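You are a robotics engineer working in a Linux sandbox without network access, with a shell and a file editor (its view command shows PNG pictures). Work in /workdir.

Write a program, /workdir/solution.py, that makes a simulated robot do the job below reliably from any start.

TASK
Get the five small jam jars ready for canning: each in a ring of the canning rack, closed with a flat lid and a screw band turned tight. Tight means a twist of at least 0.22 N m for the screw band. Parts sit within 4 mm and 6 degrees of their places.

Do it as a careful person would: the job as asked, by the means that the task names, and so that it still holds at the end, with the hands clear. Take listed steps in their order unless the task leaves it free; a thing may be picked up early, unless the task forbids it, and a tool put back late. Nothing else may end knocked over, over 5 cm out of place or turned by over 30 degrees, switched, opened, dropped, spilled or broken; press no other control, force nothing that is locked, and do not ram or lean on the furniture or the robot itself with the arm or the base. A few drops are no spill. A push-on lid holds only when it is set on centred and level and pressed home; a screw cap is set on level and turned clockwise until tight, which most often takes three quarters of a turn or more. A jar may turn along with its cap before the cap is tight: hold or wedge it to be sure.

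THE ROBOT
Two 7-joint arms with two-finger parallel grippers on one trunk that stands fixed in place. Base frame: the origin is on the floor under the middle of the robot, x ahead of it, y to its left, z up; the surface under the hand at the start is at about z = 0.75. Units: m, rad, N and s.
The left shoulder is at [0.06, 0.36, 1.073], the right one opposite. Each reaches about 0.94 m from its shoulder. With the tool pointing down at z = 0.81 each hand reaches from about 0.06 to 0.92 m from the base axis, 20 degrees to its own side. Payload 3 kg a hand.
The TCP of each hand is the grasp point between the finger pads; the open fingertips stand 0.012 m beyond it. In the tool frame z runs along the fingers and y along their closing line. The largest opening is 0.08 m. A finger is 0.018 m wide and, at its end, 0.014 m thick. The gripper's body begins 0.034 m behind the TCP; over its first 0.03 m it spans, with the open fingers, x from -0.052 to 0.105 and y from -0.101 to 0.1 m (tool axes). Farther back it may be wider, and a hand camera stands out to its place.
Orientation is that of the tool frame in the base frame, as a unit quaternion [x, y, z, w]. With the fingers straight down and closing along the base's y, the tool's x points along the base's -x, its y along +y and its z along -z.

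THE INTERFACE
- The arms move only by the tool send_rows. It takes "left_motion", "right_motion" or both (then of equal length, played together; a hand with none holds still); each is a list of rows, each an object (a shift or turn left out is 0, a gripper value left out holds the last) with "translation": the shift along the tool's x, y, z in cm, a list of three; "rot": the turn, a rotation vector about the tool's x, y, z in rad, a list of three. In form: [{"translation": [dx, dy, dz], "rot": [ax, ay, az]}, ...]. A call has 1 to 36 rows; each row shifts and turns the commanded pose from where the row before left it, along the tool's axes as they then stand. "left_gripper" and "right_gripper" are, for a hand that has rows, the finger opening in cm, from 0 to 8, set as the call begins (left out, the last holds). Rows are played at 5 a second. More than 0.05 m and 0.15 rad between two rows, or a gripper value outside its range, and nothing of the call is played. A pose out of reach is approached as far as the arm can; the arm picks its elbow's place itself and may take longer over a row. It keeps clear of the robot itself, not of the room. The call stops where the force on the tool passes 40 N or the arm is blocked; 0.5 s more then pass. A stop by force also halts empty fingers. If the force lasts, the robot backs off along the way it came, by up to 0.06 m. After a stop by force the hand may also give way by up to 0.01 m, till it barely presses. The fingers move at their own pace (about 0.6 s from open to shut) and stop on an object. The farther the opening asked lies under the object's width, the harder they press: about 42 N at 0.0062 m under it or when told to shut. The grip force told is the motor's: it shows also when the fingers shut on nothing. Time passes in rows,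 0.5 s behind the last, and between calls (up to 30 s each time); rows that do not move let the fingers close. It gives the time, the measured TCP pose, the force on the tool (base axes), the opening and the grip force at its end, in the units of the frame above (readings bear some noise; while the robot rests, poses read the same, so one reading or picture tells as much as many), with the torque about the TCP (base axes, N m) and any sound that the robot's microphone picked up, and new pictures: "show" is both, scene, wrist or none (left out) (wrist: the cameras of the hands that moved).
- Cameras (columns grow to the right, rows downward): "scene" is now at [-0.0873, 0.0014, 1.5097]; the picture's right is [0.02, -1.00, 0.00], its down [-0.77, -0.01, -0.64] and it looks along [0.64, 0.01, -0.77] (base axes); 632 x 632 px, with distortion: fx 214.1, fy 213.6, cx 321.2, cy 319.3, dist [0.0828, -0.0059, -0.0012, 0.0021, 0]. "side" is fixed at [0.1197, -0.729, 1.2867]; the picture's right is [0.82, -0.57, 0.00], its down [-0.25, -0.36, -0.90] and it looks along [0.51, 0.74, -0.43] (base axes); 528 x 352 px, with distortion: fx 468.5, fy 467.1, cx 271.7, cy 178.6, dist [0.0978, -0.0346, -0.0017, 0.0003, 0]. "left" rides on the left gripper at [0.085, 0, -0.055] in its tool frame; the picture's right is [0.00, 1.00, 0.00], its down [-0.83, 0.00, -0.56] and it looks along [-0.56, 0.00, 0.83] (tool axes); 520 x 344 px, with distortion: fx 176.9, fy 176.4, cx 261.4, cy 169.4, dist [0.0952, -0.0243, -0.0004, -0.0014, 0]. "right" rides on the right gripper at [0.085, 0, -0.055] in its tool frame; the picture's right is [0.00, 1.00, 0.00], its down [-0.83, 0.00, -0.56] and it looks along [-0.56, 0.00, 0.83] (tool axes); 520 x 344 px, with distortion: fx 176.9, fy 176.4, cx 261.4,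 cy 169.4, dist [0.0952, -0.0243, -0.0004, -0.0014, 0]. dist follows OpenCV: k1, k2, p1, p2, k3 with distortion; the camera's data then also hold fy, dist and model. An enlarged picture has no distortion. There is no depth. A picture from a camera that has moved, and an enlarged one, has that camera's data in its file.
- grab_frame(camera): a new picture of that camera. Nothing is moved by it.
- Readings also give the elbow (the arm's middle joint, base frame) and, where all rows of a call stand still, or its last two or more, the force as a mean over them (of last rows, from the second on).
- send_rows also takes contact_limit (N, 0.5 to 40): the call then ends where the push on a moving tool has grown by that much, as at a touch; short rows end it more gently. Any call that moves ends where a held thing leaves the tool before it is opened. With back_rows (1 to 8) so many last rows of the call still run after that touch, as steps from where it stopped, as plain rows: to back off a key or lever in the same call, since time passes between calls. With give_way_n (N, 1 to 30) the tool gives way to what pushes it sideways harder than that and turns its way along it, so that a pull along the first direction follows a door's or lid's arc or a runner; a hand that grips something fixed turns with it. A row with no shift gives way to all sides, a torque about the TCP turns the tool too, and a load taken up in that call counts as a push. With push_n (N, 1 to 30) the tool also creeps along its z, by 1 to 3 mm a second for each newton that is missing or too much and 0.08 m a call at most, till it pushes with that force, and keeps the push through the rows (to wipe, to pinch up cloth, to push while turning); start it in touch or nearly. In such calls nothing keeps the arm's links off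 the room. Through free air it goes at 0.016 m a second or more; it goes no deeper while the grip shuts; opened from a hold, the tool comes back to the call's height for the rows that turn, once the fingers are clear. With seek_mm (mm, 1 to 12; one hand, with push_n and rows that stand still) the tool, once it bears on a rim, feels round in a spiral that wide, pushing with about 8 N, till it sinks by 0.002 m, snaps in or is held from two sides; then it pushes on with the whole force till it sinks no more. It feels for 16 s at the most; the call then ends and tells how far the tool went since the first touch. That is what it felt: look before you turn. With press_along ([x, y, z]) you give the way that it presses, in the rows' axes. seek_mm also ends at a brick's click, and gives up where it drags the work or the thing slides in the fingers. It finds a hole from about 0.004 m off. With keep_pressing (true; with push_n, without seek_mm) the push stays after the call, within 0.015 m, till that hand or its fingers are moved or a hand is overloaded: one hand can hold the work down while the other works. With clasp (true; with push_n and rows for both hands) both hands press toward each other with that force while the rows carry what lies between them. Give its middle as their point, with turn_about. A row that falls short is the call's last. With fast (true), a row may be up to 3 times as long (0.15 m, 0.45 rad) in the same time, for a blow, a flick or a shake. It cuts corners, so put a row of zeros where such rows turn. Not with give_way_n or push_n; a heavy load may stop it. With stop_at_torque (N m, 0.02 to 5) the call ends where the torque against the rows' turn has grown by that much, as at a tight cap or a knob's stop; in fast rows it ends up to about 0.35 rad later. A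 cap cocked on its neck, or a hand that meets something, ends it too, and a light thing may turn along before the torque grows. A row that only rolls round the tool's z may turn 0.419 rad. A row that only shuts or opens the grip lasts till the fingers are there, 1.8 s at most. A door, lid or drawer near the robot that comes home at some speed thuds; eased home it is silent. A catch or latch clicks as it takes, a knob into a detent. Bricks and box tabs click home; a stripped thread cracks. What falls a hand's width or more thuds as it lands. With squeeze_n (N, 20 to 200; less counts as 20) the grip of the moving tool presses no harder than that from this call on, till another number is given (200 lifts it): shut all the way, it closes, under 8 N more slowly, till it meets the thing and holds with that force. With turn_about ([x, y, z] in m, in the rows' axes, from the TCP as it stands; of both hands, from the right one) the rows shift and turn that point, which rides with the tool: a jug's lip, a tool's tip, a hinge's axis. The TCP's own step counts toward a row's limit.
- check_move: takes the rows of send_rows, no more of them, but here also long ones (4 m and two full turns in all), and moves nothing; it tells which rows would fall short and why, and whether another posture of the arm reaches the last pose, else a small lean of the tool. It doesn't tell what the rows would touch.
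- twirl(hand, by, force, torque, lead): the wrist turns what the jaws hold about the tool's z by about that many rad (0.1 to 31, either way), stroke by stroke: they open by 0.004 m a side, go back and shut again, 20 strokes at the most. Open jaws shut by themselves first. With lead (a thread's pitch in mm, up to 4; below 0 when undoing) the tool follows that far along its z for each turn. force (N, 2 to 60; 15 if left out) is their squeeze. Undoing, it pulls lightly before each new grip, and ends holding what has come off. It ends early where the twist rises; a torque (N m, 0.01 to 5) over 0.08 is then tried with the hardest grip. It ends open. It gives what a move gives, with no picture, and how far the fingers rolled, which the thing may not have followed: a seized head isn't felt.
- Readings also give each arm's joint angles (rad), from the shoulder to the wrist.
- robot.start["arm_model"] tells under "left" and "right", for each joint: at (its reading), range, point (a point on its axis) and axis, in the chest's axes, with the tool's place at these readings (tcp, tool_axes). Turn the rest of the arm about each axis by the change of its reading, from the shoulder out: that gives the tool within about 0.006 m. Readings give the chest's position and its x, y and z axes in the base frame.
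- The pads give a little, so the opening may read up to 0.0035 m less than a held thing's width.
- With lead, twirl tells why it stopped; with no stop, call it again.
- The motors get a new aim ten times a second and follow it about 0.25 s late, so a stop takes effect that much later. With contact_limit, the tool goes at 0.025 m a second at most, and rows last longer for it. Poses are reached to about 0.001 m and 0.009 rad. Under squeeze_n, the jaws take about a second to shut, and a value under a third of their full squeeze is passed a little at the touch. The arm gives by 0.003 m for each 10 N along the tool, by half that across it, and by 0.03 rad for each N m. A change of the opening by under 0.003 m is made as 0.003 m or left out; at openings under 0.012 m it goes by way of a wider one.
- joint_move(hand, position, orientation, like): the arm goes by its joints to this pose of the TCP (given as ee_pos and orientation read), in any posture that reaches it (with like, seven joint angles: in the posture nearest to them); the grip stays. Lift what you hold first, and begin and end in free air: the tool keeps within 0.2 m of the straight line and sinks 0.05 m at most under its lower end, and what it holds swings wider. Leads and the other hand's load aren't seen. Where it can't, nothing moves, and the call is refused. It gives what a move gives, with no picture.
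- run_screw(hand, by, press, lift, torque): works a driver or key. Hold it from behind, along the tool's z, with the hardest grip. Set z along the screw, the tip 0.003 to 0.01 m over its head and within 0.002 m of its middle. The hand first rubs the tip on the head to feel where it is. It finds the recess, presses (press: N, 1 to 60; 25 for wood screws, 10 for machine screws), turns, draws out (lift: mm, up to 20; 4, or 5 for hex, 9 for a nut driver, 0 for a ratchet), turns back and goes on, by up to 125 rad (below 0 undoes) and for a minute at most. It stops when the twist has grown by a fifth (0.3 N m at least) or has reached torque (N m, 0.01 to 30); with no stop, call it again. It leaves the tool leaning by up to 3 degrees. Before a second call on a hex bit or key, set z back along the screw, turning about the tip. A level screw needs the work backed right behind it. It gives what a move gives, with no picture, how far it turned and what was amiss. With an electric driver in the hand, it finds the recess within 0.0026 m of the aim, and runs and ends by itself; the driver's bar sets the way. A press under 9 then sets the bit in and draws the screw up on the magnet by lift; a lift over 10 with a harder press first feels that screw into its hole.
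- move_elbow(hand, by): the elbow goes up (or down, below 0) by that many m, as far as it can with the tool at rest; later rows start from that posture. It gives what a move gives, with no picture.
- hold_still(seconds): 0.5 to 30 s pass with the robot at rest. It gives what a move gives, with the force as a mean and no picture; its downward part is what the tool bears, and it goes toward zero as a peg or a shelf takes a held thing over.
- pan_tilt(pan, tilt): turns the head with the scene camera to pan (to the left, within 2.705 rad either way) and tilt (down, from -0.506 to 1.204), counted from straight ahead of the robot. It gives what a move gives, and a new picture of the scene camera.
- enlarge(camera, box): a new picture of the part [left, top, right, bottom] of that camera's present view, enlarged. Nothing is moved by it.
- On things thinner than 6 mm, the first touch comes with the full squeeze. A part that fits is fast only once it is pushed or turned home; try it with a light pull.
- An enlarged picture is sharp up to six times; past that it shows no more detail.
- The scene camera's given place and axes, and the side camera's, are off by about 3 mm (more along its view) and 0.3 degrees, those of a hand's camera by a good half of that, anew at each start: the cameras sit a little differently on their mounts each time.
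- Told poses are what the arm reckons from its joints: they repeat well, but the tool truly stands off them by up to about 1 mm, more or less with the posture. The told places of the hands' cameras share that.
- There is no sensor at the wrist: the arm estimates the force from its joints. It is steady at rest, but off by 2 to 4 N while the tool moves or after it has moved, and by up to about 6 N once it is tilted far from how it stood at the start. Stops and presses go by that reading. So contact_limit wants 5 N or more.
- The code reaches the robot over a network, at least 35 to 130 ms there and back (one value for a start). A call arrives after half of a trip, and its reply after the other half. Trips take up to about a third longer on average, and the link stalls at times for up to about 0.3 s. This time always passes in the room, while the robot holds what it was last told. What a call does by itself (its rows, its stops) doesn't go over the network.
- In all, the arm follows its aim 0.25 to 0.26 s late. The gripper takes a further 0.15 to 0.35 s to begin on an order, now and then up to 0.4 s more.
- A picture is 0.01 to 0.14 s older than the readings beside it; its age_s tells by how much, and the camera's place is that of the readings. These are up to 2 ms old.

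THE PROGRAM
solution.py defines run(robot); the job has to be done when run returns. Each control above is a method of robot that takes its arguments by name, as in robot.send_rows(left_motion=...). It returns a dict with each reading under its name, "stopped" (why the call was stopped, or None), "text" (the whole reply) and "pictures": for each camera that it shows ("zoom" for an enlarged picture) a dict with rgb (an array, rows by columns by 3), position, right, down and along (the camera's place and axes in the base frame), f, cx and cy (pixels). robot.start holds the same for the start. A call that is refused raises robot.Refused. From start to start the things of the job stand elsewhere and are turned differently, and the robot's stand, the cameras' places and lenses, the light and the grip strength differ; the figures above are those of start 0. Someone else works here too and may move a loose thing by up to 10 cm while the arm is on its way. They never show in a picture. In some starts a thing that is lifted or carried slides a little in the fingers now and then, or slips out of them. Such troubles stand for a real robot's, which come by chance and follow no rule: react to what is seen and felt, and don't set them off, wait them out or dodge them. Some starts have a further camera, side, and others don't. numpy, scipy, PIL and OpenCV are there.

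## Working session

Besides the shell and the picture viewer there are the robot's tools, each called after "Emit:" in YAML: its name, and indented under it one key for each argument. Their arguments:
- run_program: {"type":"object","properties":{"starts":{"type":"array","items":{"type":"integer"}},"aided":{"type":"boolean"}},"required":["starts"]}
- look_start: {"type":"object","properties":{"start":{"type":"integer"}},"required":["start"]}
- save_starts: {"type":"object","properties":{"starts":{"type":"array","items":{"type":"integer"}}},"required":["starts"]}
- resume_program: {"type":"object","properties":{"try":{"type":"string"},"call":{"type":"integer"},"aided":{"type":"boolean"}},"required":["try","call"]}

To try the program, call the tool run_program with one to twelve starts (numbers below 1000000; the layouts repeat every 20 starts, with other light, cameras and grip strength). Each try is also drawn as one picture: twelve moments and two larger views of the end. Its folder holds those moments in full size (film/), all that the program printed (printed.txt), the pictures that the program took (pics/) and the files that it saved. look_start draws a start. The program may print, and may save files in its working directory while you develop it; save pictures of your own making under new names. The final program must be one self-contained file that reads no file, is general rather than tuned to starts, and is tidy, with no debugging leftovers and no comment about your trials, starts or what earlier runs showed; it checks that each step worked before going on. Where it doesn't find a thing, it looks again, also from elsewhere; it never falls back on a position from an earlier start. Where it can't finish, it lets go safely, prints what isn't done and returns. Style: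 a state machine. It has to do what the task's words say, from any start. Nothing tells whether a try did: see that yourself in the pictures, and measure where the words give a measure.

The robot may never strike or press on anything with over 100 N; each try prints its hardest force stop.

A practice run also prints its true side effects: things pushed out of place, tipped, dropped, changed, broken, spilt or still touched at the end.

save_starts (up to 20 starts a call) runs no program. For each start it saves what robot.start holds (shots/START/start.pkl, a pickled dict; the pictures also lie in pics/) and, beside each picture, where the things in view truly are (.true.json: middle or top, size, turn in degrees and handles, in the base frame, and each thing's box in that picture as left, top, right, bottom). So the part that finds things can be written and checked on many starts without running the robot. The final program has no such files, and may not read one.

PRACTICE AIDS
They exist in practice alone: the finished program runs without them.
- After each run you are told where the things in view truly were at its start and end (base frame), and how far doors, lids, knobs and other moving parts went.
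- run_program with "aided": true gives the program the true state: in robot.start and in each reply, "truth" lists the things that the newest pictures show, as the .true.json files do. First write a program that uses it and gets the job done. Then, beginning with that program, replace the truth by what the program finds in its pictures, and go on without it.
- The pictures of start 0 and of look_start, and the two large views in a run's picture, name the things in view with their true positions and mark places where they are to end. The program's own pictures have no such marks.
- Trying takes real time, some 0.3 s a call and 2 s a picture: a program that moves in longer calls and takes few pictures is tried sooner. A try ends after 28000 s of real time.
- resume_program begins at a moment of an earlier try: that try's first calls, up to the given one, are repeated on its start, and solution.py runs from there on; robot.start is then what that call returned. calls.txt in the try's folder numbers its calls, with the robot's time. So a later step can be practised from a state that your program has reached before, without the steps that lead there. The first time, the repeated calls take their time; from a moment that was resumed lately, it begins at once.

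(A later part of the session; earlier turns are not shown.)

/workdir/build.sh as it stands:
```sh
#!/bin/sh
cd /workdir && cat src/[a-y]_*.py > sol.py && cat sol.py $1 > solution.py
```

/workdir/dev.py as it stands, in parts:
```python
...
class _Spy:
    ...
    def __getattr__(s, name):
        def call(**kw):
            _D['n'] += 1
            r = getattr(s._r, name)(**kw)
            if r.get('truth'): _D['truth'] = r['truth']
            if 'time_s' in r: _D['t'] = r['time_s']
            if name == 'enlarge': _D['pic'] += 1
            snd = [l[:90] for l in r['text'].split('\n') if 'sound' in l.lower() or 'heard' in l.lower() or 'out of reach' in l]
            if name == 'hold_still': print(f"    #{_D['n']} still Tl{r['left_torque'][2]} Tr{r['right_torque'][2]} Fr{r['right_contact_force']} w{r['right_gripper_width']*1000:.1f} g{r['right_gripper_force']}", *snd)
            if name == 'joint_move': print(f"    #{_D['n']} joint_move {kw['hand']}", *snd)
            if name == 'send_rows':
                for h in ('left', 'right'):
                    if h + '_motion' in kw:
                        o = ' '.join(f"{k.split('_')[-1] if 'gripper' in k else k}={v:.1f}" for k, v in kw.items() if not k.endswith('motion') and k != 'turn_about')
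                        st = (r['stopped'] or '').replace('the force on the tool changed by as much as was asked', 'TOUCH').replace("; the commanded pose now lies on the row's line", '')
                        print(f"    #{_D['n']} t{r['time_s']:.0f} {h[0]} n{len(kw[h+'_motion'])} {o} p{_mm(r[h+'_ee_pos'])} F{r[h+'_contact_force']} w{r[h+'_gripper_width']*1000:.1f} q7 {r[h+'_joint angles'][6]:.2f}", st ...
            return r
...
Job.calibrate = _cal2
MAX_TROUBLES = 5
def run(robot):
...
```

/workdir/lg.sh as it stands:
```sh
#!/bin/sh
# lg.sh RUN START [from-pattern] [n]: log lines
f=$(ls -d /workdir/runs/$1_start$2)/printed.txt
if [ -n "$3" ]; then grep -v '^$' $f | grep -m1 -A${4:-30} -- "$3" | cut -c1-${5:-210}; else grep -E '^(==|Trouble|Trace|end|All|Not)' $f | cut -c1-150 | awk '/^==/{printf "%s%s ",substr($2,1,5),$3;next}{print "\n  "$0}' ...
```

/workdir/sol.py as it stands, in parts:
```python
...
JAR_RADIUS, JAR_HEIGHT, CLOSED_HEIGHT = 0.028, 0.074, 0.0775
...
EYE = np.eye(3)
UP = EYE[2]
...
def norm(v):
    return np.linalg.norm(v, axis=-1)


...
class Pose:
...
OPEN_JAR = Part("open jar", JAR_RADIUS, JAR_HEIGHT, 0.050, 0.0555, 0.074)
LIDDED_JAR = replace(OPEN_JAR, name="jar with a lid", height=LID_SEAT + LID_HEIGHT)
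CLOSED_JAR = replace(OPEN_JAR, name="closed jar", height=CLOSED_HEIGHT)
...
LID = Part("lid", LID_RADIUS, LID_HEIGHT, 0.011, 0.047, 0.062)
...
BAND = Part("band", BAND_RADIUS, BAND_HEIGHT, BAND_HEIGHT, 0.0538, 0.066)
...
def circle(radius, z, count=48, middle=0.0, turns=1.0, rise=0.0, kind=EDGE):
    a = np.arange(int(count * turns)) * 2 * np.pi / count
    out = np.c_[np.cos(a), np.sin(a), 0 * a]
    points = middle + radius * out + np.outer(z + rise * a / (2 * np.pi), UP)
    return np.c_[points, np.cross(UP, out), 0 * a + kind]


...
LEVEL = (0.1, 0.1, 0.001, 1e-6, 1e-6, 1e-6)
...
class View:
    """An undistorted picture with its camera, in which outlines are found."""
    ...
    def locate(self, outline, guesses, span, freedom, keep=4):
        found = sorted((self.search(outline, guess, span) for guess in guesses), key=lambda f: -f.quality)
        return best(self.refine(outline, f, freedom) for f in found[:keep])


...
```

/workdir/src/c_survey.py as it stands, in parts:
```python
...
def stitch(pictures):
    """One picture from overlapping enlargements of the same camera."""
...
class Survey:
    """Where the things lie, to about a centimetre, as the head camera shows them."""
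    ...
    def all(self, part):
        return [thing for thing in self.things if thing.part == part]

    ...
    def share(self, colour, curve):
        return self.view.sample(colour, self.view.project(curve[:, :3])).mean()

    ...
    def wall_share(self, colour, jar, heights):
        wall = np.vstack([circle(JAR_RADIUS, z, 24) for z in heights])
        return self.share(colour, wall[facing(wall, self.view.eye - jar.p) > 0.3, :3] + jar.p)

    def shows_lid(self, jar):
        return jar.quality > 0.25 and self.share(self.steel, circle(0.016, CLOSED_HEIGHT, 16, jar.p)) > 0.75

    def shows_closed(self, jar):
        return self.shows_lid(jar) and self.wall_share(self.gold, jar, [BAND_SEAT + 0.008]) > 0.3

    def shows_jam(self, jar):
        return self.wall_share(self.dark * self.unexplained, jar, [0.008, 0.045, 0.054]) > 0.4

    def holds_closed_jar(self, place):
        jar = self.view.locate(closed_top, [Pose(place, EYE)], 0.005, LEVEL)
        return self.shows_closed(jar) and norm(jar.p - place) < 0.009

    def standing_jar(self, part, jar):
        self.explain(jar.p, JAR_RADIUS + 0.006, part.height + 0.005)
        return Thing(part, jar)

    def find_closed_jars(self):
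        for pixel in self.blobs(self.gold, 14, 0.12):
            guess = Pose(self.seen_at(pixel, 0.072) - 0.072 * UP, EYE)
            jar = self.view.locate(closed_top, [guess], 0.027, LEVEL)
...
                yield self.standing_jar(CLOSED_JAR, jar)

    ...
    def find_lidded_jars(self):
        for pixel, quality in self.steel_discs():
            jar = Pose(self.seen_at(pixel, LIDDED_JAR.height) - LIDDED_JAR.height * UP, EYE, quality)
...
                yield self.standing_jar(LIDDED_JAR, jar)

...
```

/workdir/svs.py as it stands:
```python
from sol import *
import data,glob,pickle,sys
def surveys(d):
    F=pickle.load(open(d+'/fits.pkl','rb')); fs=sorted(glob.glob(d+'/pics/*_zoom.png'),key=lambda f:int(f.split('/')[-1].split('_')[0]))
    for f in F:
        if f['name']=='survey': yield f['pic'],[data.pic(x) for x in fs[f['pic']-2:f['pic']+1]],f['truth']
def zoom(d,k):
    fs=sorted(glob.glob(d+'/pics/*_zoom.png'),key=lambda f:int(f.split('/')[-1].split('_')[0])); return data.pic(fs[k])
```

View /workdir/v/a.png

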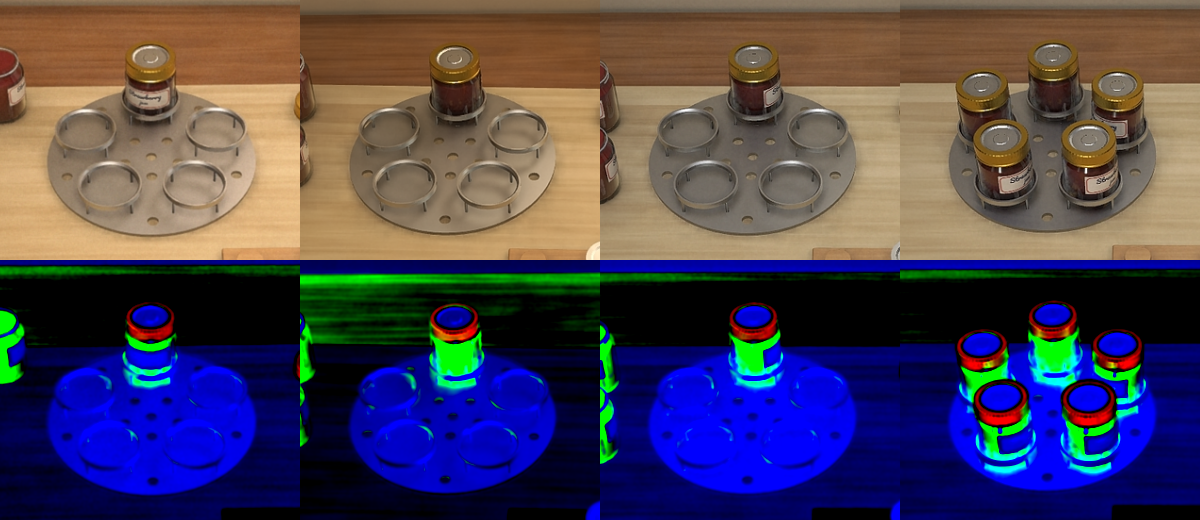

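```bash
cd /workdir; python - <<'E'
c=open('src/c_survey.py').read()
i=c.index('    def shows_lid('); j=c.index('    def standing_jar(')
c=c[:i]+'''    def shows_closed(self, jar):
        return (jar.quality > 0.18 and self.share(self.steel, circle(0.011, CLOSED_HEIGHT, 12, jar.p)) > 0.4
                and self.wall_share(self.gold, jar, [0.07]) > 0.2 and self.wall_share(self.dark, jar, [0.055]) > 0.4)

    def shows_lidded(self, jar):
        return (jar.quality > 0.36 and self.share(self.steel, circle(0.016, CLOSED_HEIGHT, 16, jar.p)) > 0.75
                and self.wall_share(self.dark * self.unexplained, jar, [0.008, 0.045, 0.054]) > 0.4)

    def holds_closed_jar(self, place):
        jar = self.view.locate(closed_top, [Pose(place, EYE)], 0.005, LEVEL)
        return self.shows_closed(jar) and norm(jar.p - place) < 0.011

'''+c[j:]
c=c.replace("if self.shows_closed(jar) and self.shows_jam(jar):","if self.shows_closed(jar):")
c=c.replace("if quality > 0.36 and self.shows_lid(jar) and self.shows_jam(jar):","if self.shows_lidded(jar):")
open('src/c_survey.py','w').write(c)
d=open('dev.py').read()
d=d.replace("""            if name == 'hold_still'""","""            snd += [f'{k}={r[k]}' for k in r if k not in s.start and k not in ('truth', 'stopped', 'text', 'pictures')]
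            if name == 'hold_still'""")
open('dev.py','w').write(d)
E
./build.sh dev.py; ./lg.sh 013 60 '== fetch_jar #121' 16 200;  ./lg.sh 013 61 '== fetch_jar #306' 9 200
cat > ts2.py <<'E'
from svs import *
def check(s,T):
    C=lambda n:[np.array(t['centre']) for t in T if n in t['name']]
    jars,lids,bands,rack=C('jar'),C('lid'),C('band'),C('rack')[0]
    on=lambda p,L:any(norm(p-q)<0.045 for q in L)
    want=dict(C=[],L=[],O=[],B=[b for b in bands if not on(b,jars)],l=[l for l in lids if not on(l,jars)],R=[])
    for j in jars: want['R' if on(j,bands) and abs(norm((j-rack)[:2])-0.074)<0.005 and j[2]<0.805 else 'C' if on(j,bands) else 'L' if on(j,lids) else 'O'].append(j)
    got=dict(R=[p+0.037*UP for p in s.racked],**{n:[t.middle for t in s.all(p)] for n,p in (('C', CLOSED_JAR), ('L', LIDDED_JAR), ('O', OPEN_JAR), ('B', BAND), ('l', LID))})
    out=[]
    for n in want:
        out+=[f'miss {n}{p.round(2)}' for p in want[n] if not any(norm((p-q)[:2])<0.03 for q in got[n])]
        out+=[f'false {n}{p.round(2)}' for p in got[n] if not any(norm((p-q)[:2])<0.03 for q in want[n])]
    return out
if __name__=='__main__':
  for d in sys.argv[1:]:
    known=None; ok=0
    for k,P,T in surveys(d):
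        s=Survey(View(stitch(P)),known); known=s.rack; o=check(s,T)
        if o: print(d[5:],k,'rackq%.2f'%s.rack.quality,*o)
        else: ok+=1
    print(d,'ok',ok)
E
python ts2.py runs/013_start61 runs/012_start6[01] & python ts2.py runs/013_start6[05] runs/012_start65; wait
```

```text
== fetch_jar #121 t220
  plan open jar left tilt0 roll46 cost0.43 stretch0.687
    #122 t230 l n17 gripper=7.4 p[781.6,81.4,905.4] F[-1.4, -1.6, -0.6] w74.2 q7 0.06 
  fit pic23 jar_mouth q0.44 p[803.8,77.2,749.2] tilt[-3.3  1.7] err [20.7,-7.7,-16.9] truetilt 0
  fit pic23 jar_mouth q0.34 p[786.1,83.6,752.8] tilt[-15.7   4.8] err [-5.,0.7,-14.7] truetilt 0
  fit pic23 jar_side q0.22 p[767.9,94.3,779.9] tilt[ 54.  -19.1] err [21.8,-4.1,-23.1] truetilt 0
  plan open jar left tilt-8 roll46 cost4.89 stretch0.680
    #124 t236 l n3 gripper=7.4 p[787.3,82.8,892.7] F[-1.3, -1.2, -1.1] w74.2 q7 0.06 
  fit pic24 jar_mouth q0.54 p[800.,79.1,751.] tilt[ 1.5 -1.2] err [20.,-7.7,-15.] truetilt 0
  fit pic24 jar_mouth q0.33 p[791.6,68.6,756.1] tilt[7.7 8.1] err [15.6,-12.1,-10.6] truetilt 0
  fit pic24 jar_side q0.24 p[842.9,88.4,777.6] tilt[-34.7 -45.6] err [39.5,-27.,-25.4] truetilt 0
  plan open jar left tilt-8 roll46 cost4.93 stretch0.683
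    #126 t242 l n3 gripper=7.4 p[795.4,79.3,846.3] F[-0.8, -0.9, -1.7] w74.2 q7 0.05 
    #127 t244 l n11 contact_limit=7.0 p[800.6,78.4,812.1] F[-0.3, -0.3, -1.8] w74.2 q7 0.06 stopped in row 10 (left hand): TOUCH, as far along as the tool got
    #128 t245 l n4 contact_limit=7.0 p[801.1,78.2,812.] F[-2.4, 0.0, -1.7] w74.2 q7 0.06 stopped in row 3 (left hand): TOUCH, as far along as the tool got
Trouble: the fingers met something at the open jar
== let_go #128 t245
== fetch_jar #306 t561
  plan open jar left tilt0 roll73 cost0.37 stretch0.635
    #307 t568 l n14 gripper=7.4 p[775.6,265.7,906.5] F[0.0, 2.3, 0.2] w74.0 q7 0.47 
  fit pic49 jar_mouth q0.73 p[766.9,265.9,760.] tilt[-0.2  0.1] err [0.8,-0.,-2.] truetilt 0
  plan open jar left tilt0 roll83 cost0.33 stretch0.627
    #309 t570 l n3 gripper=7.4 p[766.3,265.9,857.6] F[0.0, 2.0, 0.2] w74.0 q7 0.64 
    #310 t572 l n11 contact_limit=7.0 p[766.,266.1,811.3] F[0.3, 0.8, 1.1] w74.0 q7 0.63 
    #311 t574 l n1 gripper=0.0 p[767.1,266.1,811.8] F[0.4, 0.8, 1.5] w0.0 q7 0.63 
Trouble: the fingers did not shut on the open jar
== let_go #311 t574
runs/013_start61 ok 8
runs/012_start60 ok 5
runs/012_start61 ok 5
013_start60 45 rackq0.43 miss C[0.55 0.41 0.79] miss C[0.79 0.09 0.81] false O[0.57 0.41 0.8 ] false O[0.81 0.09 0.8 ]
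013_start60 58 rackq0.39 miss C[0.72 0.   0.81] miss C[0.55 0.41 0.79] miss C[0.79 0.09 0.81] false O[0.58 0.41 0.8 ] false O[0.81 0.09 0.8 ] false O[0.75 0.01 0.8 ]
013_start60 62 rackq0.39 miss C[0.72 0.   0.81] miss C[0.55 0.41 0.79] miss C[0.79 0.09 0.81] false O[0.57 0.41 0.8 ] false O[0.81 0.09 0.8 ] false O[0.75 0.01 0.8 ]
runs/013_start60 ok 3
013_start65 36 rackq0.41 miss C[0.68 0.   0.8 ] miss C[0.78 0.01 0.81] false O[0.77 0.   0.8 ] false O[0.68 0.01 0.8 ]
013_start65 40 rackq0.41 miss C[0.68 0.   0.8 ] miss C[0.78 0.01 0.81] false O[0.77 0.   0.8 ] false O[0.68 0.01 0.8 ]
013_start65 44 rackq0.40 miss C[0.68 0.   0.8 ] miss C[0.78 0.01 0.81] false O[0.77 0.   0.8 ] false O[0.68 0.01 0.8 ]
013_start65 58 rackq0.35 miss C[ 0.72 -0.08  0.81] miss C[0.68 0.   0.8 ] miss C[0.78 0.01 0.81] false O[0.77 0.   0.8 ] false O[0.68 0.01 0.8 ] false O[ 0.72 -0.07  0.8 ]
runs/013_start65 ok 2
runs/012_start65 ok 5
```

```bash
cd /workdir; sed -i 's/^MAX_TROUBLES = 5/MAX_TROUBLES = 6/' dev.py; ./build.sh dev.py
```

```text
(no output)
```

Emit:
run_program:
  starts: [62,64,68,70,71,72,76,79]
  aided: true

```text
start 62: the program ran to its end; ended at 988 s after 541 calls; force stops 1, the hardest at 40 N; side effects: none; picture: runs/014_start62/film.png
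truly, at the start (base frame, m): canning rack middle [0.705, 0.081, 0.774], turned -90.0 degrees; small jam jar middle [0.788, 0.245, 0.799], turned 81.0 degrees; flat lid middle [0.548, -0.011, 0.781], turned -90.0 degrees; small jam jar middle [0.616, 0.552, 0.777], turned -178.0 degrees; flat lid middle [0.548, -0.086, 0.781], turned -90.0 degrees; small jam jar middle [0.745, 0.56, 0.777], turned -7.0 degrees; flat lid middle [0.548, -0.161, 0.781], turned -90.0 degrees; small jam jar middle [0.606, 0.263, 0.799], turned 45.0 degrees; flat lid middle [0.548, -0.236, 0.781], turned -90.0 degrees; small jam jar middle [0.552, 0.356, 0.799], turned -51.0 degrees; flat lid middle [0.548, -0.311, 0.781], turned -90.0 degrees; screw band middle [0.776, -0.151, 0.769], turned 28.0 degrees; screw band middle [0.773, -0.293, 0.769], turned 76.0 degrees; screw band middle [0.747, -0.386, 0.757], turned -17.0 degrees; screw band middle [0.668, -0.083, 0.769], turned 162.0 degrees; screw band middle [0.636, -0.214, 0.769], turned -118.0 degrees
truly, at the end (base frame, m): canning rack middle [0.705, 0.081, 0.774], turned -90.0 degrees; small jam jar middle [0.728, 0.152, 0.803], turned 154.0 degrees; flat lid middle [0.779, 0.08, 0.84], turned 49.0 degrees; small jam jar middle [0.645, 0.037, 0.803], turned 59.0 degrees; flat lid middle [0.729, 0.009, 0.84], turned 11.0 degrees; small jam jar middle [0.745, 0.56, 0.777], turned -7.0 degrees; flat lid middle [0.728, 0.152, 0.84], turned 42.0 degrees; small jam jar middle [0.779, 0.081, 0.803], turned 138.0 degrees; flat lid middle [0.645, 0.037, 0.84], turned -79.0 degrees; small jam jar middle [0.729, 0.01, 0.803], turned -11.0 degrees; flat lid middle [0.548, -0.311, 0.781], turned -90.0 degrees; screw band middle [0.728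, 0.152, 0.836], turned -176.0 degrees; screw band middle [0.645, 0.037, 0.836], turned 164.0 degrees; screw band middle [0.747, -0.386, 0.757], turned -17.0 degrees; screw band middle [0.779, 0.081, 0.836], turned -53.0 degrees; screw band middle [0.729, 0.01, 0.836], turned 89.0 degrees

start 64: the program ran to its end; ended at 1049 s after 605 calls; force stops 0; side effects: none; picture: runs/014_start64/film.png
truly, at the start (base frame, m): canning rack middle [0.76, 0.039, 0.774], turned -91.0 degrees; small jam jar middle [0.835, 0.243, 0.799], turned -99.0 degrees; flat lid middle [0.602, -0.05, 0.781], turned -91.0 degrees; small jam jar middle [0.536, 0.178, 0.792], turned -125.0 degrees; flat lid middle [0.6, -0.125, 0.781], turned -91.0 degrees; small jam jar middle [0.847, 0.337, 0.799], turned 79.0 degrees; flat lid middle [0.599, -0.2, 0.781], turned -91.0 degrees; small jam jar middle [0.683, 0.203, 0.799], turned 104.0 degrees; flat lid middle [0.597, -0.275, 0.781], turned -91.0 degrees; small jam jar middle [0.666, 0.418, 0.799], turned -47.0 degrees; flat lid middle [0.596, -0.35, 0.781], turned -91.0 degrees; screw band middle [0.824, -0.164, 0.769], turned -177.0 degrees; screw band middle [0.856, -0.286, 0.769], turned 92.0 degrees; screw band middle [0.792, -0.377, 0.769], turned 37.0 degrees; screw band middle [0.71, -0.139, 0.769], turned 96.0 degrees; screw band middle [0.687, -0.26, 0.769], turned -179.0 degrees
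truly, at the end (base frame, m): canning rack middle [0.76, 0.039, 0.774], turned -91.0 degrees; small jam jar middle [0.835, 0.243, 0.799], turned -99.0 degrees; flat lid middle [0.834, 0.037, 0.84], turned 75.0 degrees; small jam jar middle [0.834, 0.037, 0.803], turned -1.0 degrees; flat lid middle [0.785, 0.11, 0.84], turned 80.0 degrees; small jam jar middle [0.847, 0.337, 0.799], turned 79.0 degrees; flat lid middle [0.407, -0.038, 0.824], turned -93.0 degrees; small jam jar middle [0.785, 0.11, 0.803], turned -143.0 degrees; flat lid middle [0.597, -0.275, 0.781], turned -91.0 degrees; small jam jar middle [0.407, -0.038, 0.787], turned -124.0 degrees; flat lid middle [0.596, -0.35, 0.781], turned -91.0 degrees; screw band middle [0.407, -0.038, 0.82], turned -95.0 degrees; screw band middle [0.856, -0.286, 0.769], turned 92.0 degrees; screw band middle [0.792, -0.377, 0.769], turned 37.0 degrees; screw band middle [0.834, 0.037, 0.836], turned -6.0 degrees; screw band middle [0.785, 0.11, 0.836], turned 106.0 degrees

start 68: the program ran to its end; ended at 1032 s after 542 calls; force stops 0; side effects: none; picture: runs/014_start68/film.png
truly, at the start (base frame, m): canning rack middle [0.811, 0.088, 0.774], turned -92.0 degrees; small jam jar middle [0.824, 0.29, 0.799], turned 45.0 degrees; flat lid middle [0.652, 0.001, 0.781], turned -92.0 degrees; small jam jar middle [0.715, 0.5, 0.799], turned -71.0 degrees; flat lid middle [0.65, -0.074, 0.781], turned -92.0 degrees; small jam jar middle [0.9, 0.389, 0.799], turned 71.0 degrees; flat lid middle [0.648, -0.149, 0.781], turned -92.0 degrees; small jam jar middle [0.707, 0.28, 0.799], turned 16.0 degrees; flat lid middle [0.645, -0.224, 0.781], turned -92.0 degrees; small jam jar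 middle [0.682, 0.416, 0.799], turned 66.0 degrees; flat lid middle [0.643, -0.299, 0.781], turned -92.0 degrees; screw band middle [0.839, -0.128, 0.769], turned -90.0 degrees; screw band middle [0.8, -0.327, 0.769], turned 15.0 degrees; screw band middle [0.691, -0.401, 0.757], turned -56.0 degrees; screw band middle [0.732, -0.135, 0.769], turned -115.0 degrees; screw band middle [0.897, -0.221, 0.769], turned 63.0 degrees
truly, at the end (base frame, m): canning rack middle [0.811, 0.088, 0.774], turned -92.0 degrees; small jam jar middle [0.432, -0.039, 0.787], turned 64.0 degrees; flat lid middle [0.884, 0.086, 0.84], turned 84.0 degrees; small jam jar middle [0.715, 0.5, 0.799], turned -71.0 degrees; flat lid middle [0.836, 0.157, 0.84], turned 101.0 degrees; small jam jar middle [0.9, 0.389, 0.799], turned 71.0 degrees; flat lid middle [0.433, -0.039, 0.824], turned -12.0 degrees; small jam jar middle [0.885, 0.087, 0.803], turned 142.0 degrees; flat lid middle [0.645, -0.224, 0.781], turned -92.0 degrees; small jam jar middle [0.836, 0.157, 0.803], turned -168.0 degrees; flat lid middle [0.643, -0.299, 0.781], turned -92.0 degrees; screw band middle [0.432, -0.039, 0.82], turned 70.0 degrees; screw band middle [0.8, -0.327, 0.769], turned 15.0 degrees; screw band middle [0.836, 0.157, 0.836], turned -77.0 degrees; screw band middle [0.885, 0.087, 0.836], turned -176.0 degrees; screw band middle [0.897, -0.221, 0.769], turned 63.0 degrees

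start 70: the program ran to its end; ended at 1098 s after 580 calls; force stops 0; side effects: none; picture: runs/014_start70/film.png
truly, at the start (base frame, m): canning rack middle [0.706, -0.016, 0.774], turned -177.0 degrees; small jam jar middle [0.757, 0.162, 0.799], turned -116.0 degrees; flat lid middle [0.535, -0.106, 0.781], turned -91.0 degrees; small jam jar middle [0.788, 0.27, 0.799], turned -47.0 degrees; flat lid middle [0.534, -0.181, 0.781], turned -91.0 degrees; small jam jar middle [0.758, 0.386, 0.799], turned 86.0 degrees; flat lid middle [0.533, -0.256, 0.781], turned -91.0 degrees; small jam jar middle [0.64, 0.19, 0.799], turned -49.0 degrees; flat lid middle [0.531, -0.331, 0.781], turned -91.0 degrees; small jam jar middle [0.443, -0.061, 0.778], turned -92.0 degrees; flat lid middle [0.53, -0.406, 0.781], turned -91.0 degrees; screw band middle [0.741, -0.198, 0.769], turned 142.0 degrees; screw band middle [0.773, -0.488, 0.757], turned 145.0 degrees; screw band middle [0.608, -0.346, 0.769], turned 166.0 degrees; screw band middle [0.617, -0.229, 0.769], turned 34.0 degrees; screw band middle [0.665, -0.445, 0.769], turned -36.0 degrees
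truly, at the end (base frame, m): canning rack middle [0.706, -0.016, 0.774], turned -177.0 degrees; small jam jar middle [0.709, -0.09, 0.803], turned -41.0 degrees; flat lid middle [0.777, -0.036, 0.84], turned 43.0 degrees; small jam jar middle [0.659, 0.042, 0.803], turned 62.0 degrees; flat lid middle [0.746, 0.047, 0.84], turned 88.0 degrees; small jam jar middle [0.636, -0.043, 0.803], turned -130.0 degrees; flat lid middle [0.708, -0.09, 0.84], turned 43.0 degrees; small jam jar middle [0.747, 0.047, 0.803], turned 80.0 degrees; flat lid middle [0.659, 0.042, 0.84], turned 95.0 degrees; small jam jar middle [0.777, -0.036, 0.803], turned 102.0 degrees; flat lid middle [0.636, -0.043, 0.84], turned 150.0 degrees; screw band middle [0.659, 0.042, 0.836], turned 83.0 degrees; screw band middle [0.636, -0.043, 0.836], turned 21.0 degrees; screw band middle [0.747, 0.047, 0.836], turned 107.0 degrees; screw band middle [0.777, -0.036, 0.836], turned -91.0 degrees; screw band middle [0.709, -0.09, 0.836], turned -158.0 degrees

start 71: the program ran to its end; ended at 649 s after 341 calls; force stops 0; side effects: none; picture: runs/014_start71/film.png
truly, at the start (base frame, m): canning rack middle [0.755, 0.131, 0.774], turned -90.0 degrees; small jam jar middle [0.815, 0.311, 0.799], turned -115.0 degrees; flat lid middle [0.598, 0.039, 0.781], turned -90.0 degrees; small jam jar middle [0.832, 0.42, 0.799], turned -119.0 degrees; flat lid middle [0.598, -0.036, 0.781], turned -90.0 degrees; small jam jar middle [0.807, 0.611, 0.777], turned 172.0 degrees; flat lid middle [0.598, -0.111, 0.781], turned -90.0 degrees; small jam jar middle [0.723, 0.333, 0.799], turned 26.0 degrees; flat lid middle [0.598, -0.186, 0.781], turned -90.0 degrees; small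 jam jar middle [0.7, 0.432, 0.799], turned 47.0 degrees; flat lid middle [0.598, -0.261, 0.781], turned -90.0 degrees; screw band middle [0.794, -0.055, 0.769], turned -2.0 degrees; screw band middle [0.747, -0.342, 0.757], turned -115.0 degrees; screw band middle [0.664, -0.322, 0.764], turned 93.0 degrees; screw band middle [0.678, -0.071, 0.769], turned 30.0 degrees; screw band middle [0.691, -0.243, 0.769], turned -44.0 degrees
truly, at the end (base frame, m): canning rack middle [0.755, 0.131, 0.774], turned -90.0 degrees; small jam jar middle [0.815, 0.311, 0.799], turned -115.0 degrees; flat lid middle [0.413, -0.055, 0.824], turned -108.0 degrees; small jam jar middle [0.832, 0.42, 0.799], turned -119.0 degrees; flat lid middle [0.598, -0.036, 0.781], turned -90.0 degrees; small jam jar middle [0.807, 0.611, 0.777], turned 172.0 degrees; flat lid middle [0.598, -0.111, 0.781], turned -90.0 degrees; small jam jar middle [0.412, -0.054, 0.787], turned -48.0 degrees; flat lid middle [0.598, -0.186, 0.781], turned -90.0 degrees; small jam jar middle [0.7, 0.432, 0.799], turned 47.0 degrees; flat lid middle [0.598, -0.261, 0.781], turned -90.0 degrees; screw band middle [0.794, -0.055, 0.769], turned -2.0 degrees; screw band middle [0.747, -0.342, 0.757], turned -115.0 degrees; screw band middle [0.664, -0.322, 0.764], turned 93.0 degrees; screw band middle [0.412, -0.054, 0.82], turned 137.0 degrees; screw band middle [0.691, -0.243, 0.769], turned -44.0 degrees

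start 72: the program ran to its end; ended at 1462 s after 817 calls; force stops 1, the hardest at 40 N; side effects: none; picture: runs/014_start72/film.png
truly, at the start (base frame, m): canning rack middle [0.761, -0.004, 0.774], turned -90.0 degrees; small jam jar middle [0.771, 0.173, 0.799], turned -1.0 degrees; flat lid middle [0.605, -0.097, 0.781], turned -90.0 degrees; small jam jar middle [0.677, 0.302, 0.799], turned 74.0 degrees; flat lid middle [0.605, -0.172, 0.781], turned -90.0 degrees; small jam jar middle [0.834, 0.275, 0.799], turned -52.0 degrees; flat lid middle [0.606, -0.247, 0.781], turned -90.0 degrees; small jam jar middle [0.662, 0.187, 0.799], turned -38.0 degrees; flat lid middle [0.606, -0.322, 0.781], turned -90.0 degrees; small jam jar middle [0.629, 0.387, 0.799], turned -16.0 degrees; flat lid middle [0.607, -0.397, 0.781], turned -90.0 degrees; screw band middle [0.79, -0.177, 0.769], turned 83.0 degrees; screw band middle [0.734, -0.375, 0.769], turned 0.0 degrees; screw band middle [0.736, -0.501, 0.757], turned -32.0 degrees; screw band middle [0.697, -0.223, 0.769], turned -176.0 degrees; screw band middle [0.848, -0.442, 0.767], turned -155.0 degrees
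truly, at the end (base frame, m): canning rack middle [0.761, -0.005, 0.774], turned -90.0 degrees; small jam jar middle [0.781, -0.089, 0.809], turned 28.0 degrees; flat lid middle [0.835, -0.005, 0.84], turned 58.0 degrees; small jam jar middle [0.947, -0.137, 0.777], turned 118.0 degrees; flat lid middle [0.778, -0.118, 0.83], turned 2.0 degrees; small jam jar middle [1.017, -0.081, 0.777], turned 0.0 degrees; flat lid middle [0.98, -0.121, 0.777], turned 118.0 degrees; small jam jar middle [0.835, -0.006, 0.803], turned 60.0 degrees; flat lid middle [1.024, -0.143, 0.778], turned -28.0 degrees; small jam jar middle [1.006, -0.175, 0.777], turned -28.0 degrees; flat lid middle [1.016, -0.117, 0.777], turned -180.0 degrees; screw band middle [0.778, -0.115, 0.828], turned -27.0 degrees; screw band middle [0.976, -0.122, 0.777], turned -62.0 degrees; screw band middle [1.022, -0.146, 0.777], turned 152.0 degrees; screw band middle [0.835, -0.006, 0.836], turned 24.0 degrees; screw band middle [1.017, -0.114, 0.777], turned -180.0 degrees

start 76: the program ran to its end; ended at 1037 s after 568 calls; force stops 0; side effects: none; picture: runs/014_start76/film.png
truly, at the start (base frame, m): canning rack middle [0.717, 0.042, 0.774], turned -93.0 degrees; small jam jar middle [0.777, 0.207, 0.799], turned 168.0 degrees; flat lid middle [0.555, -0.041, 0.781], turned -93.0 degrees; small jam jar middle [0.781, 0.377, 0.799], turned -167.0 degrees; flat lid middle [0.551, -0.116, 0.781], turned -93.0 degrees; small jam jar middle [0.765, 0.476, 0.793], turned -149.0 degrees; flat lid middle [0.547, -0.191, 0.781], turned -93.0 degrees; small jam jar middle [0.663, 0.22, 0.799], turned -133.0 degrees; flat lid middle [0.543, -0.266, 0.781], turned -93.0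 degrees; small jam jar middle [0.622, 0.441, 0.799], turned -44.0 degrees; flat lid middle [0.539, -0.341, 0.781], turned -93.0 degrees; screw band middle [0.767, -0.159, 0.769], turned -173.0 degrees; screw band middle [0.646, -0.422, 0.757], turned 136.0 degrees; screw band middle [0.777, -0.427, 0.757], turned 41.0 degrees; screw band middle [0.67, -0.18, 0.769], turned -93.0 degrees; screw band middle [0.661, -0.324, 0.769], turned 109.0 degrees
truly, at the end (base frame, m): canning rack middle [0.717, 0.042, 0.774], turned -93.0 degrees; small jam jar middle [0.745, 0.112, 0.803], turned -111.0 degrees; flat lid middle [0.761, 0.031, 0.861], turned 43.0 degrees; small jam jar middle [0.66, 0.089, 0.803], turned -90.0 degrees; flat lid middle [0.745, 0.112, 0.84], turned 42.0 degrees; small jam jar middle [0.655, 0.002, 0.803], turned -87.0 degrees; flat lid middle [0.737, -0.029, 0.84], turned 26.0 degrees; small jam jar middle [0.761, 0.03, 0.824], turned -47.0 degrees; flat lid middle [0.66, 0.09, 0.84], turned 64.0 degrees; small jam jar middle [0.737, -0.029, 0.803], turned -6.0 degrees; flat lid middle [0.654, 0.002, 0.84], turned 66.0 degrees; screw band middle [0.66, 0.089, 0.836], turned 105.0 degrees; screw band middle [0.737, -0.029, 0.836], turned 87.0 degrees; screw band middle [0.655, 0.002, 0.836], turned 14.0 degrees; screw band middle [0.761, 0.03, 0.857], turned 156.0 degrees; screw band middle [0.745, 0.112, 0.836], turned -8.0 degrees

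start 79: the program ran to its end; ended at 1005 s after 531 calls; force stops 0; side effects: none; picture: runs/014_start79/film.png
truly, at the start (base frame, m): canning rack middle [0.708, 0.127, 0.774], turned -91.0 degrees; small jam jar middle [0.789, 0.331, 0.799], turned -43.0 degrees; flat lid middle [0.549, 0.037, 0.781], turned -91.0 degrees; small jam jar middle [0.767, 0.431, 0.799], turned 80.0 degrees; flat lid middle [0.548, -0.038, 0.781], turned -91.0 degrees; small jam jar middle [0.71, 0.591, 0.777], turned -176.0 degrees; flat lid middle [0.547, -0.113, 0.781], turned -91.0 degrees; small jam jar middle [0.677, 0.293, 0.799], turned 178.0 degrees; flat lid middle [0.546, -0.188, 0.781], turned -91.0 degrees; small jam jar middle [0.6, 0.496, 0.799], turned 24.0 degrees; flat lid middle [0.545, -0.263, 0.781], turned -91.0 degrees; screw band middle [0.748, -0.081, 0.769], turned -150.0 degrees; screw band middle [0.797, -0.22, 0.769], turned 119.0 degrees; screw band middle [0.761, -0.343, 0.757], turned -56.0 degrees; screw band middle [0.669, -0.098, 0.769], turned -91.0 degrees; screw band middle [0.642, -0.232, 0.769], turned 56.0 degrees
truly, at the end (base frame, m): canning rack middle [0.708, 0.127, 0.774], turned -91.0 degrees; small jam jar middle [0.732, 0.196, 0.803], turned 84.0 degrees; flat lid middle [0.783, 0.126, 0.84], turned 81.0 degrees; small jam jar middle [0.65, 0.171, 0.803], turned -161.0 degrees; flat lid middle [0.732, 0.196, 0.84], turned 94.0 degrees; small jam jar middle [0.71, 0.591, 0.777], turned -176.0 degrees; flat lid middle [0.729, 0.056, 0.84], turned 95.0 degrees; small jam jar middle [0.782, 0.127, 0.803], turned -54.0 degrees; flat lid middle [0.65, 0.171, 0.84], turned 110.0 degrees; small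 jam jar middle [0.73, 0.056, 0.803], turned 134.0 degrees; flat lid middle [0.545, -0.263, 0.781], turned -91.0 degrees; screw band middle [0.73, 0.056, 0.836], turned 144.0 degrees; screw band middle [0.65, 0.171, 0.836], turned 30.0 degrees; screw band middle [0.761, -0.343, 0.757], turned -56.0 degrees; screw band middle [0.782, 0.127, 0.836], turned 150.0 degrees; screw band middle [0.732, 0.196, 0.836], turned -25.0 degrees
```

```bash
cd /workdir; cat > tr.sh <<'E'
#!/bin/sh
# tr.sh RUN: troubles with the state they came in
for d in /workdir/runs/$1_start*; do echo "${d##*start}:"; grep -E '^(==|Trouble|Trace|end|All|Not)' $d/printed.txt | awk '/^==/{if($2!="let_go"&&$2!="recover"){s=$2 $3}; if($2=="rack")n++; next} /^Trouble/{print "  "n+0, s, substr($0,10,130); next} {print "  "substr($0,1,60)}'; done
E
chmod +x tr.sh; ./tr.sh 014
```

```text
62:
  0 put_band#35 the jar is not where it stood
  1 put_band#158 the jar is not where it stood
  2 put_band#285 the jar is not where it stood
  3 put_band#416 the jar is not where it stood
  4 fetch_jar#508 the open jar does not show the same twice
  4 fetch_jar#526 the open jar does not show the same twice
  Not done: 1 of the jars are not closed and in the rack.
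  end 541 987.8 1336
64:
  3 rack#324 the right hand did not get through: None
  4 rack#367 a closed jar is out of reach
  5 rack#419 a closed jar is out of reach
  6 rack#475 a closed jar is out of reach
  7 rack#529 a closed jar is out of reach
  8 rack#586 a closed jar is out of reach
  Not done: 3 of the jars are not closed and in the rack.
  end 605 1049.4 1431
68:
  3 rack#318 the right hand did not get through: None
  4 rack#363 the right hand did not get through: None
  5 rack#406 the right hand did not get through: None
  6 rack#449 the right hand did not get through: None
  7 rack#491 the right hand did not get through: None
  8 rack#533 the right hand did not get through: None
  Not done: 3 of the jars are not closed and in the rack.
  end 542 1031.8 1424
70:
  0 put_band#43 the jar is not where it stood
  1 put_band#163 the jar is not where it stood
  All five jars stand closed in the rack.
  end 580 1097.0 1489
71:
  1 rack#93 the rack is not where it was
  2 rack#145 the rack is not where it was
  3 rack#189 the rack is not where it was
  4 rack#235 the rack is not where it was
  5 rack#286 the rack is not where it was
  6 rack#330 the rack is not where it was
  Not done: 5 of the jars are not closed and in the rack.
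  end 341 649.2 842
72:
  2 fetch_jar#222 the left hand did not get through: None
  5 rack#539 the right hand did not get through: None
  7 rack#648 the right hand did not get through: None
  8 rack#719 the right hand did not get through: stopped in row 22 (right hand): the force on the tool passed its limit at 40 N (the readings a
  9 rack#784 the right hand did not get through: None
  9 fetch_jar#807 the open jar is not where it was
  Not done: 4 of the jars are not closed and in the rack.
  end 817 1462.3 2086
76:
  0 put_band#37 the jar is not where it stood
  1 rack#107 the left hand did not get through: None
  All five jars stand closed in the rack.
  end 568 1036.2 1471
79:
  0 put_band#36 the jar is not where it stood
  1 put_band#159 the jar is not where it stood
  3 put_band#389 the jar is not where it stood
  4 fetch_jar#480 the open jar does not show the same twice
  4 fetch_jar#498 the open jar does not show the same twice
  4 fetch_jar#516 the open jar does not show the same twice
  Not done: 1 of the jars are not closed and in the rack.
  end 531 1004.5 1390
```

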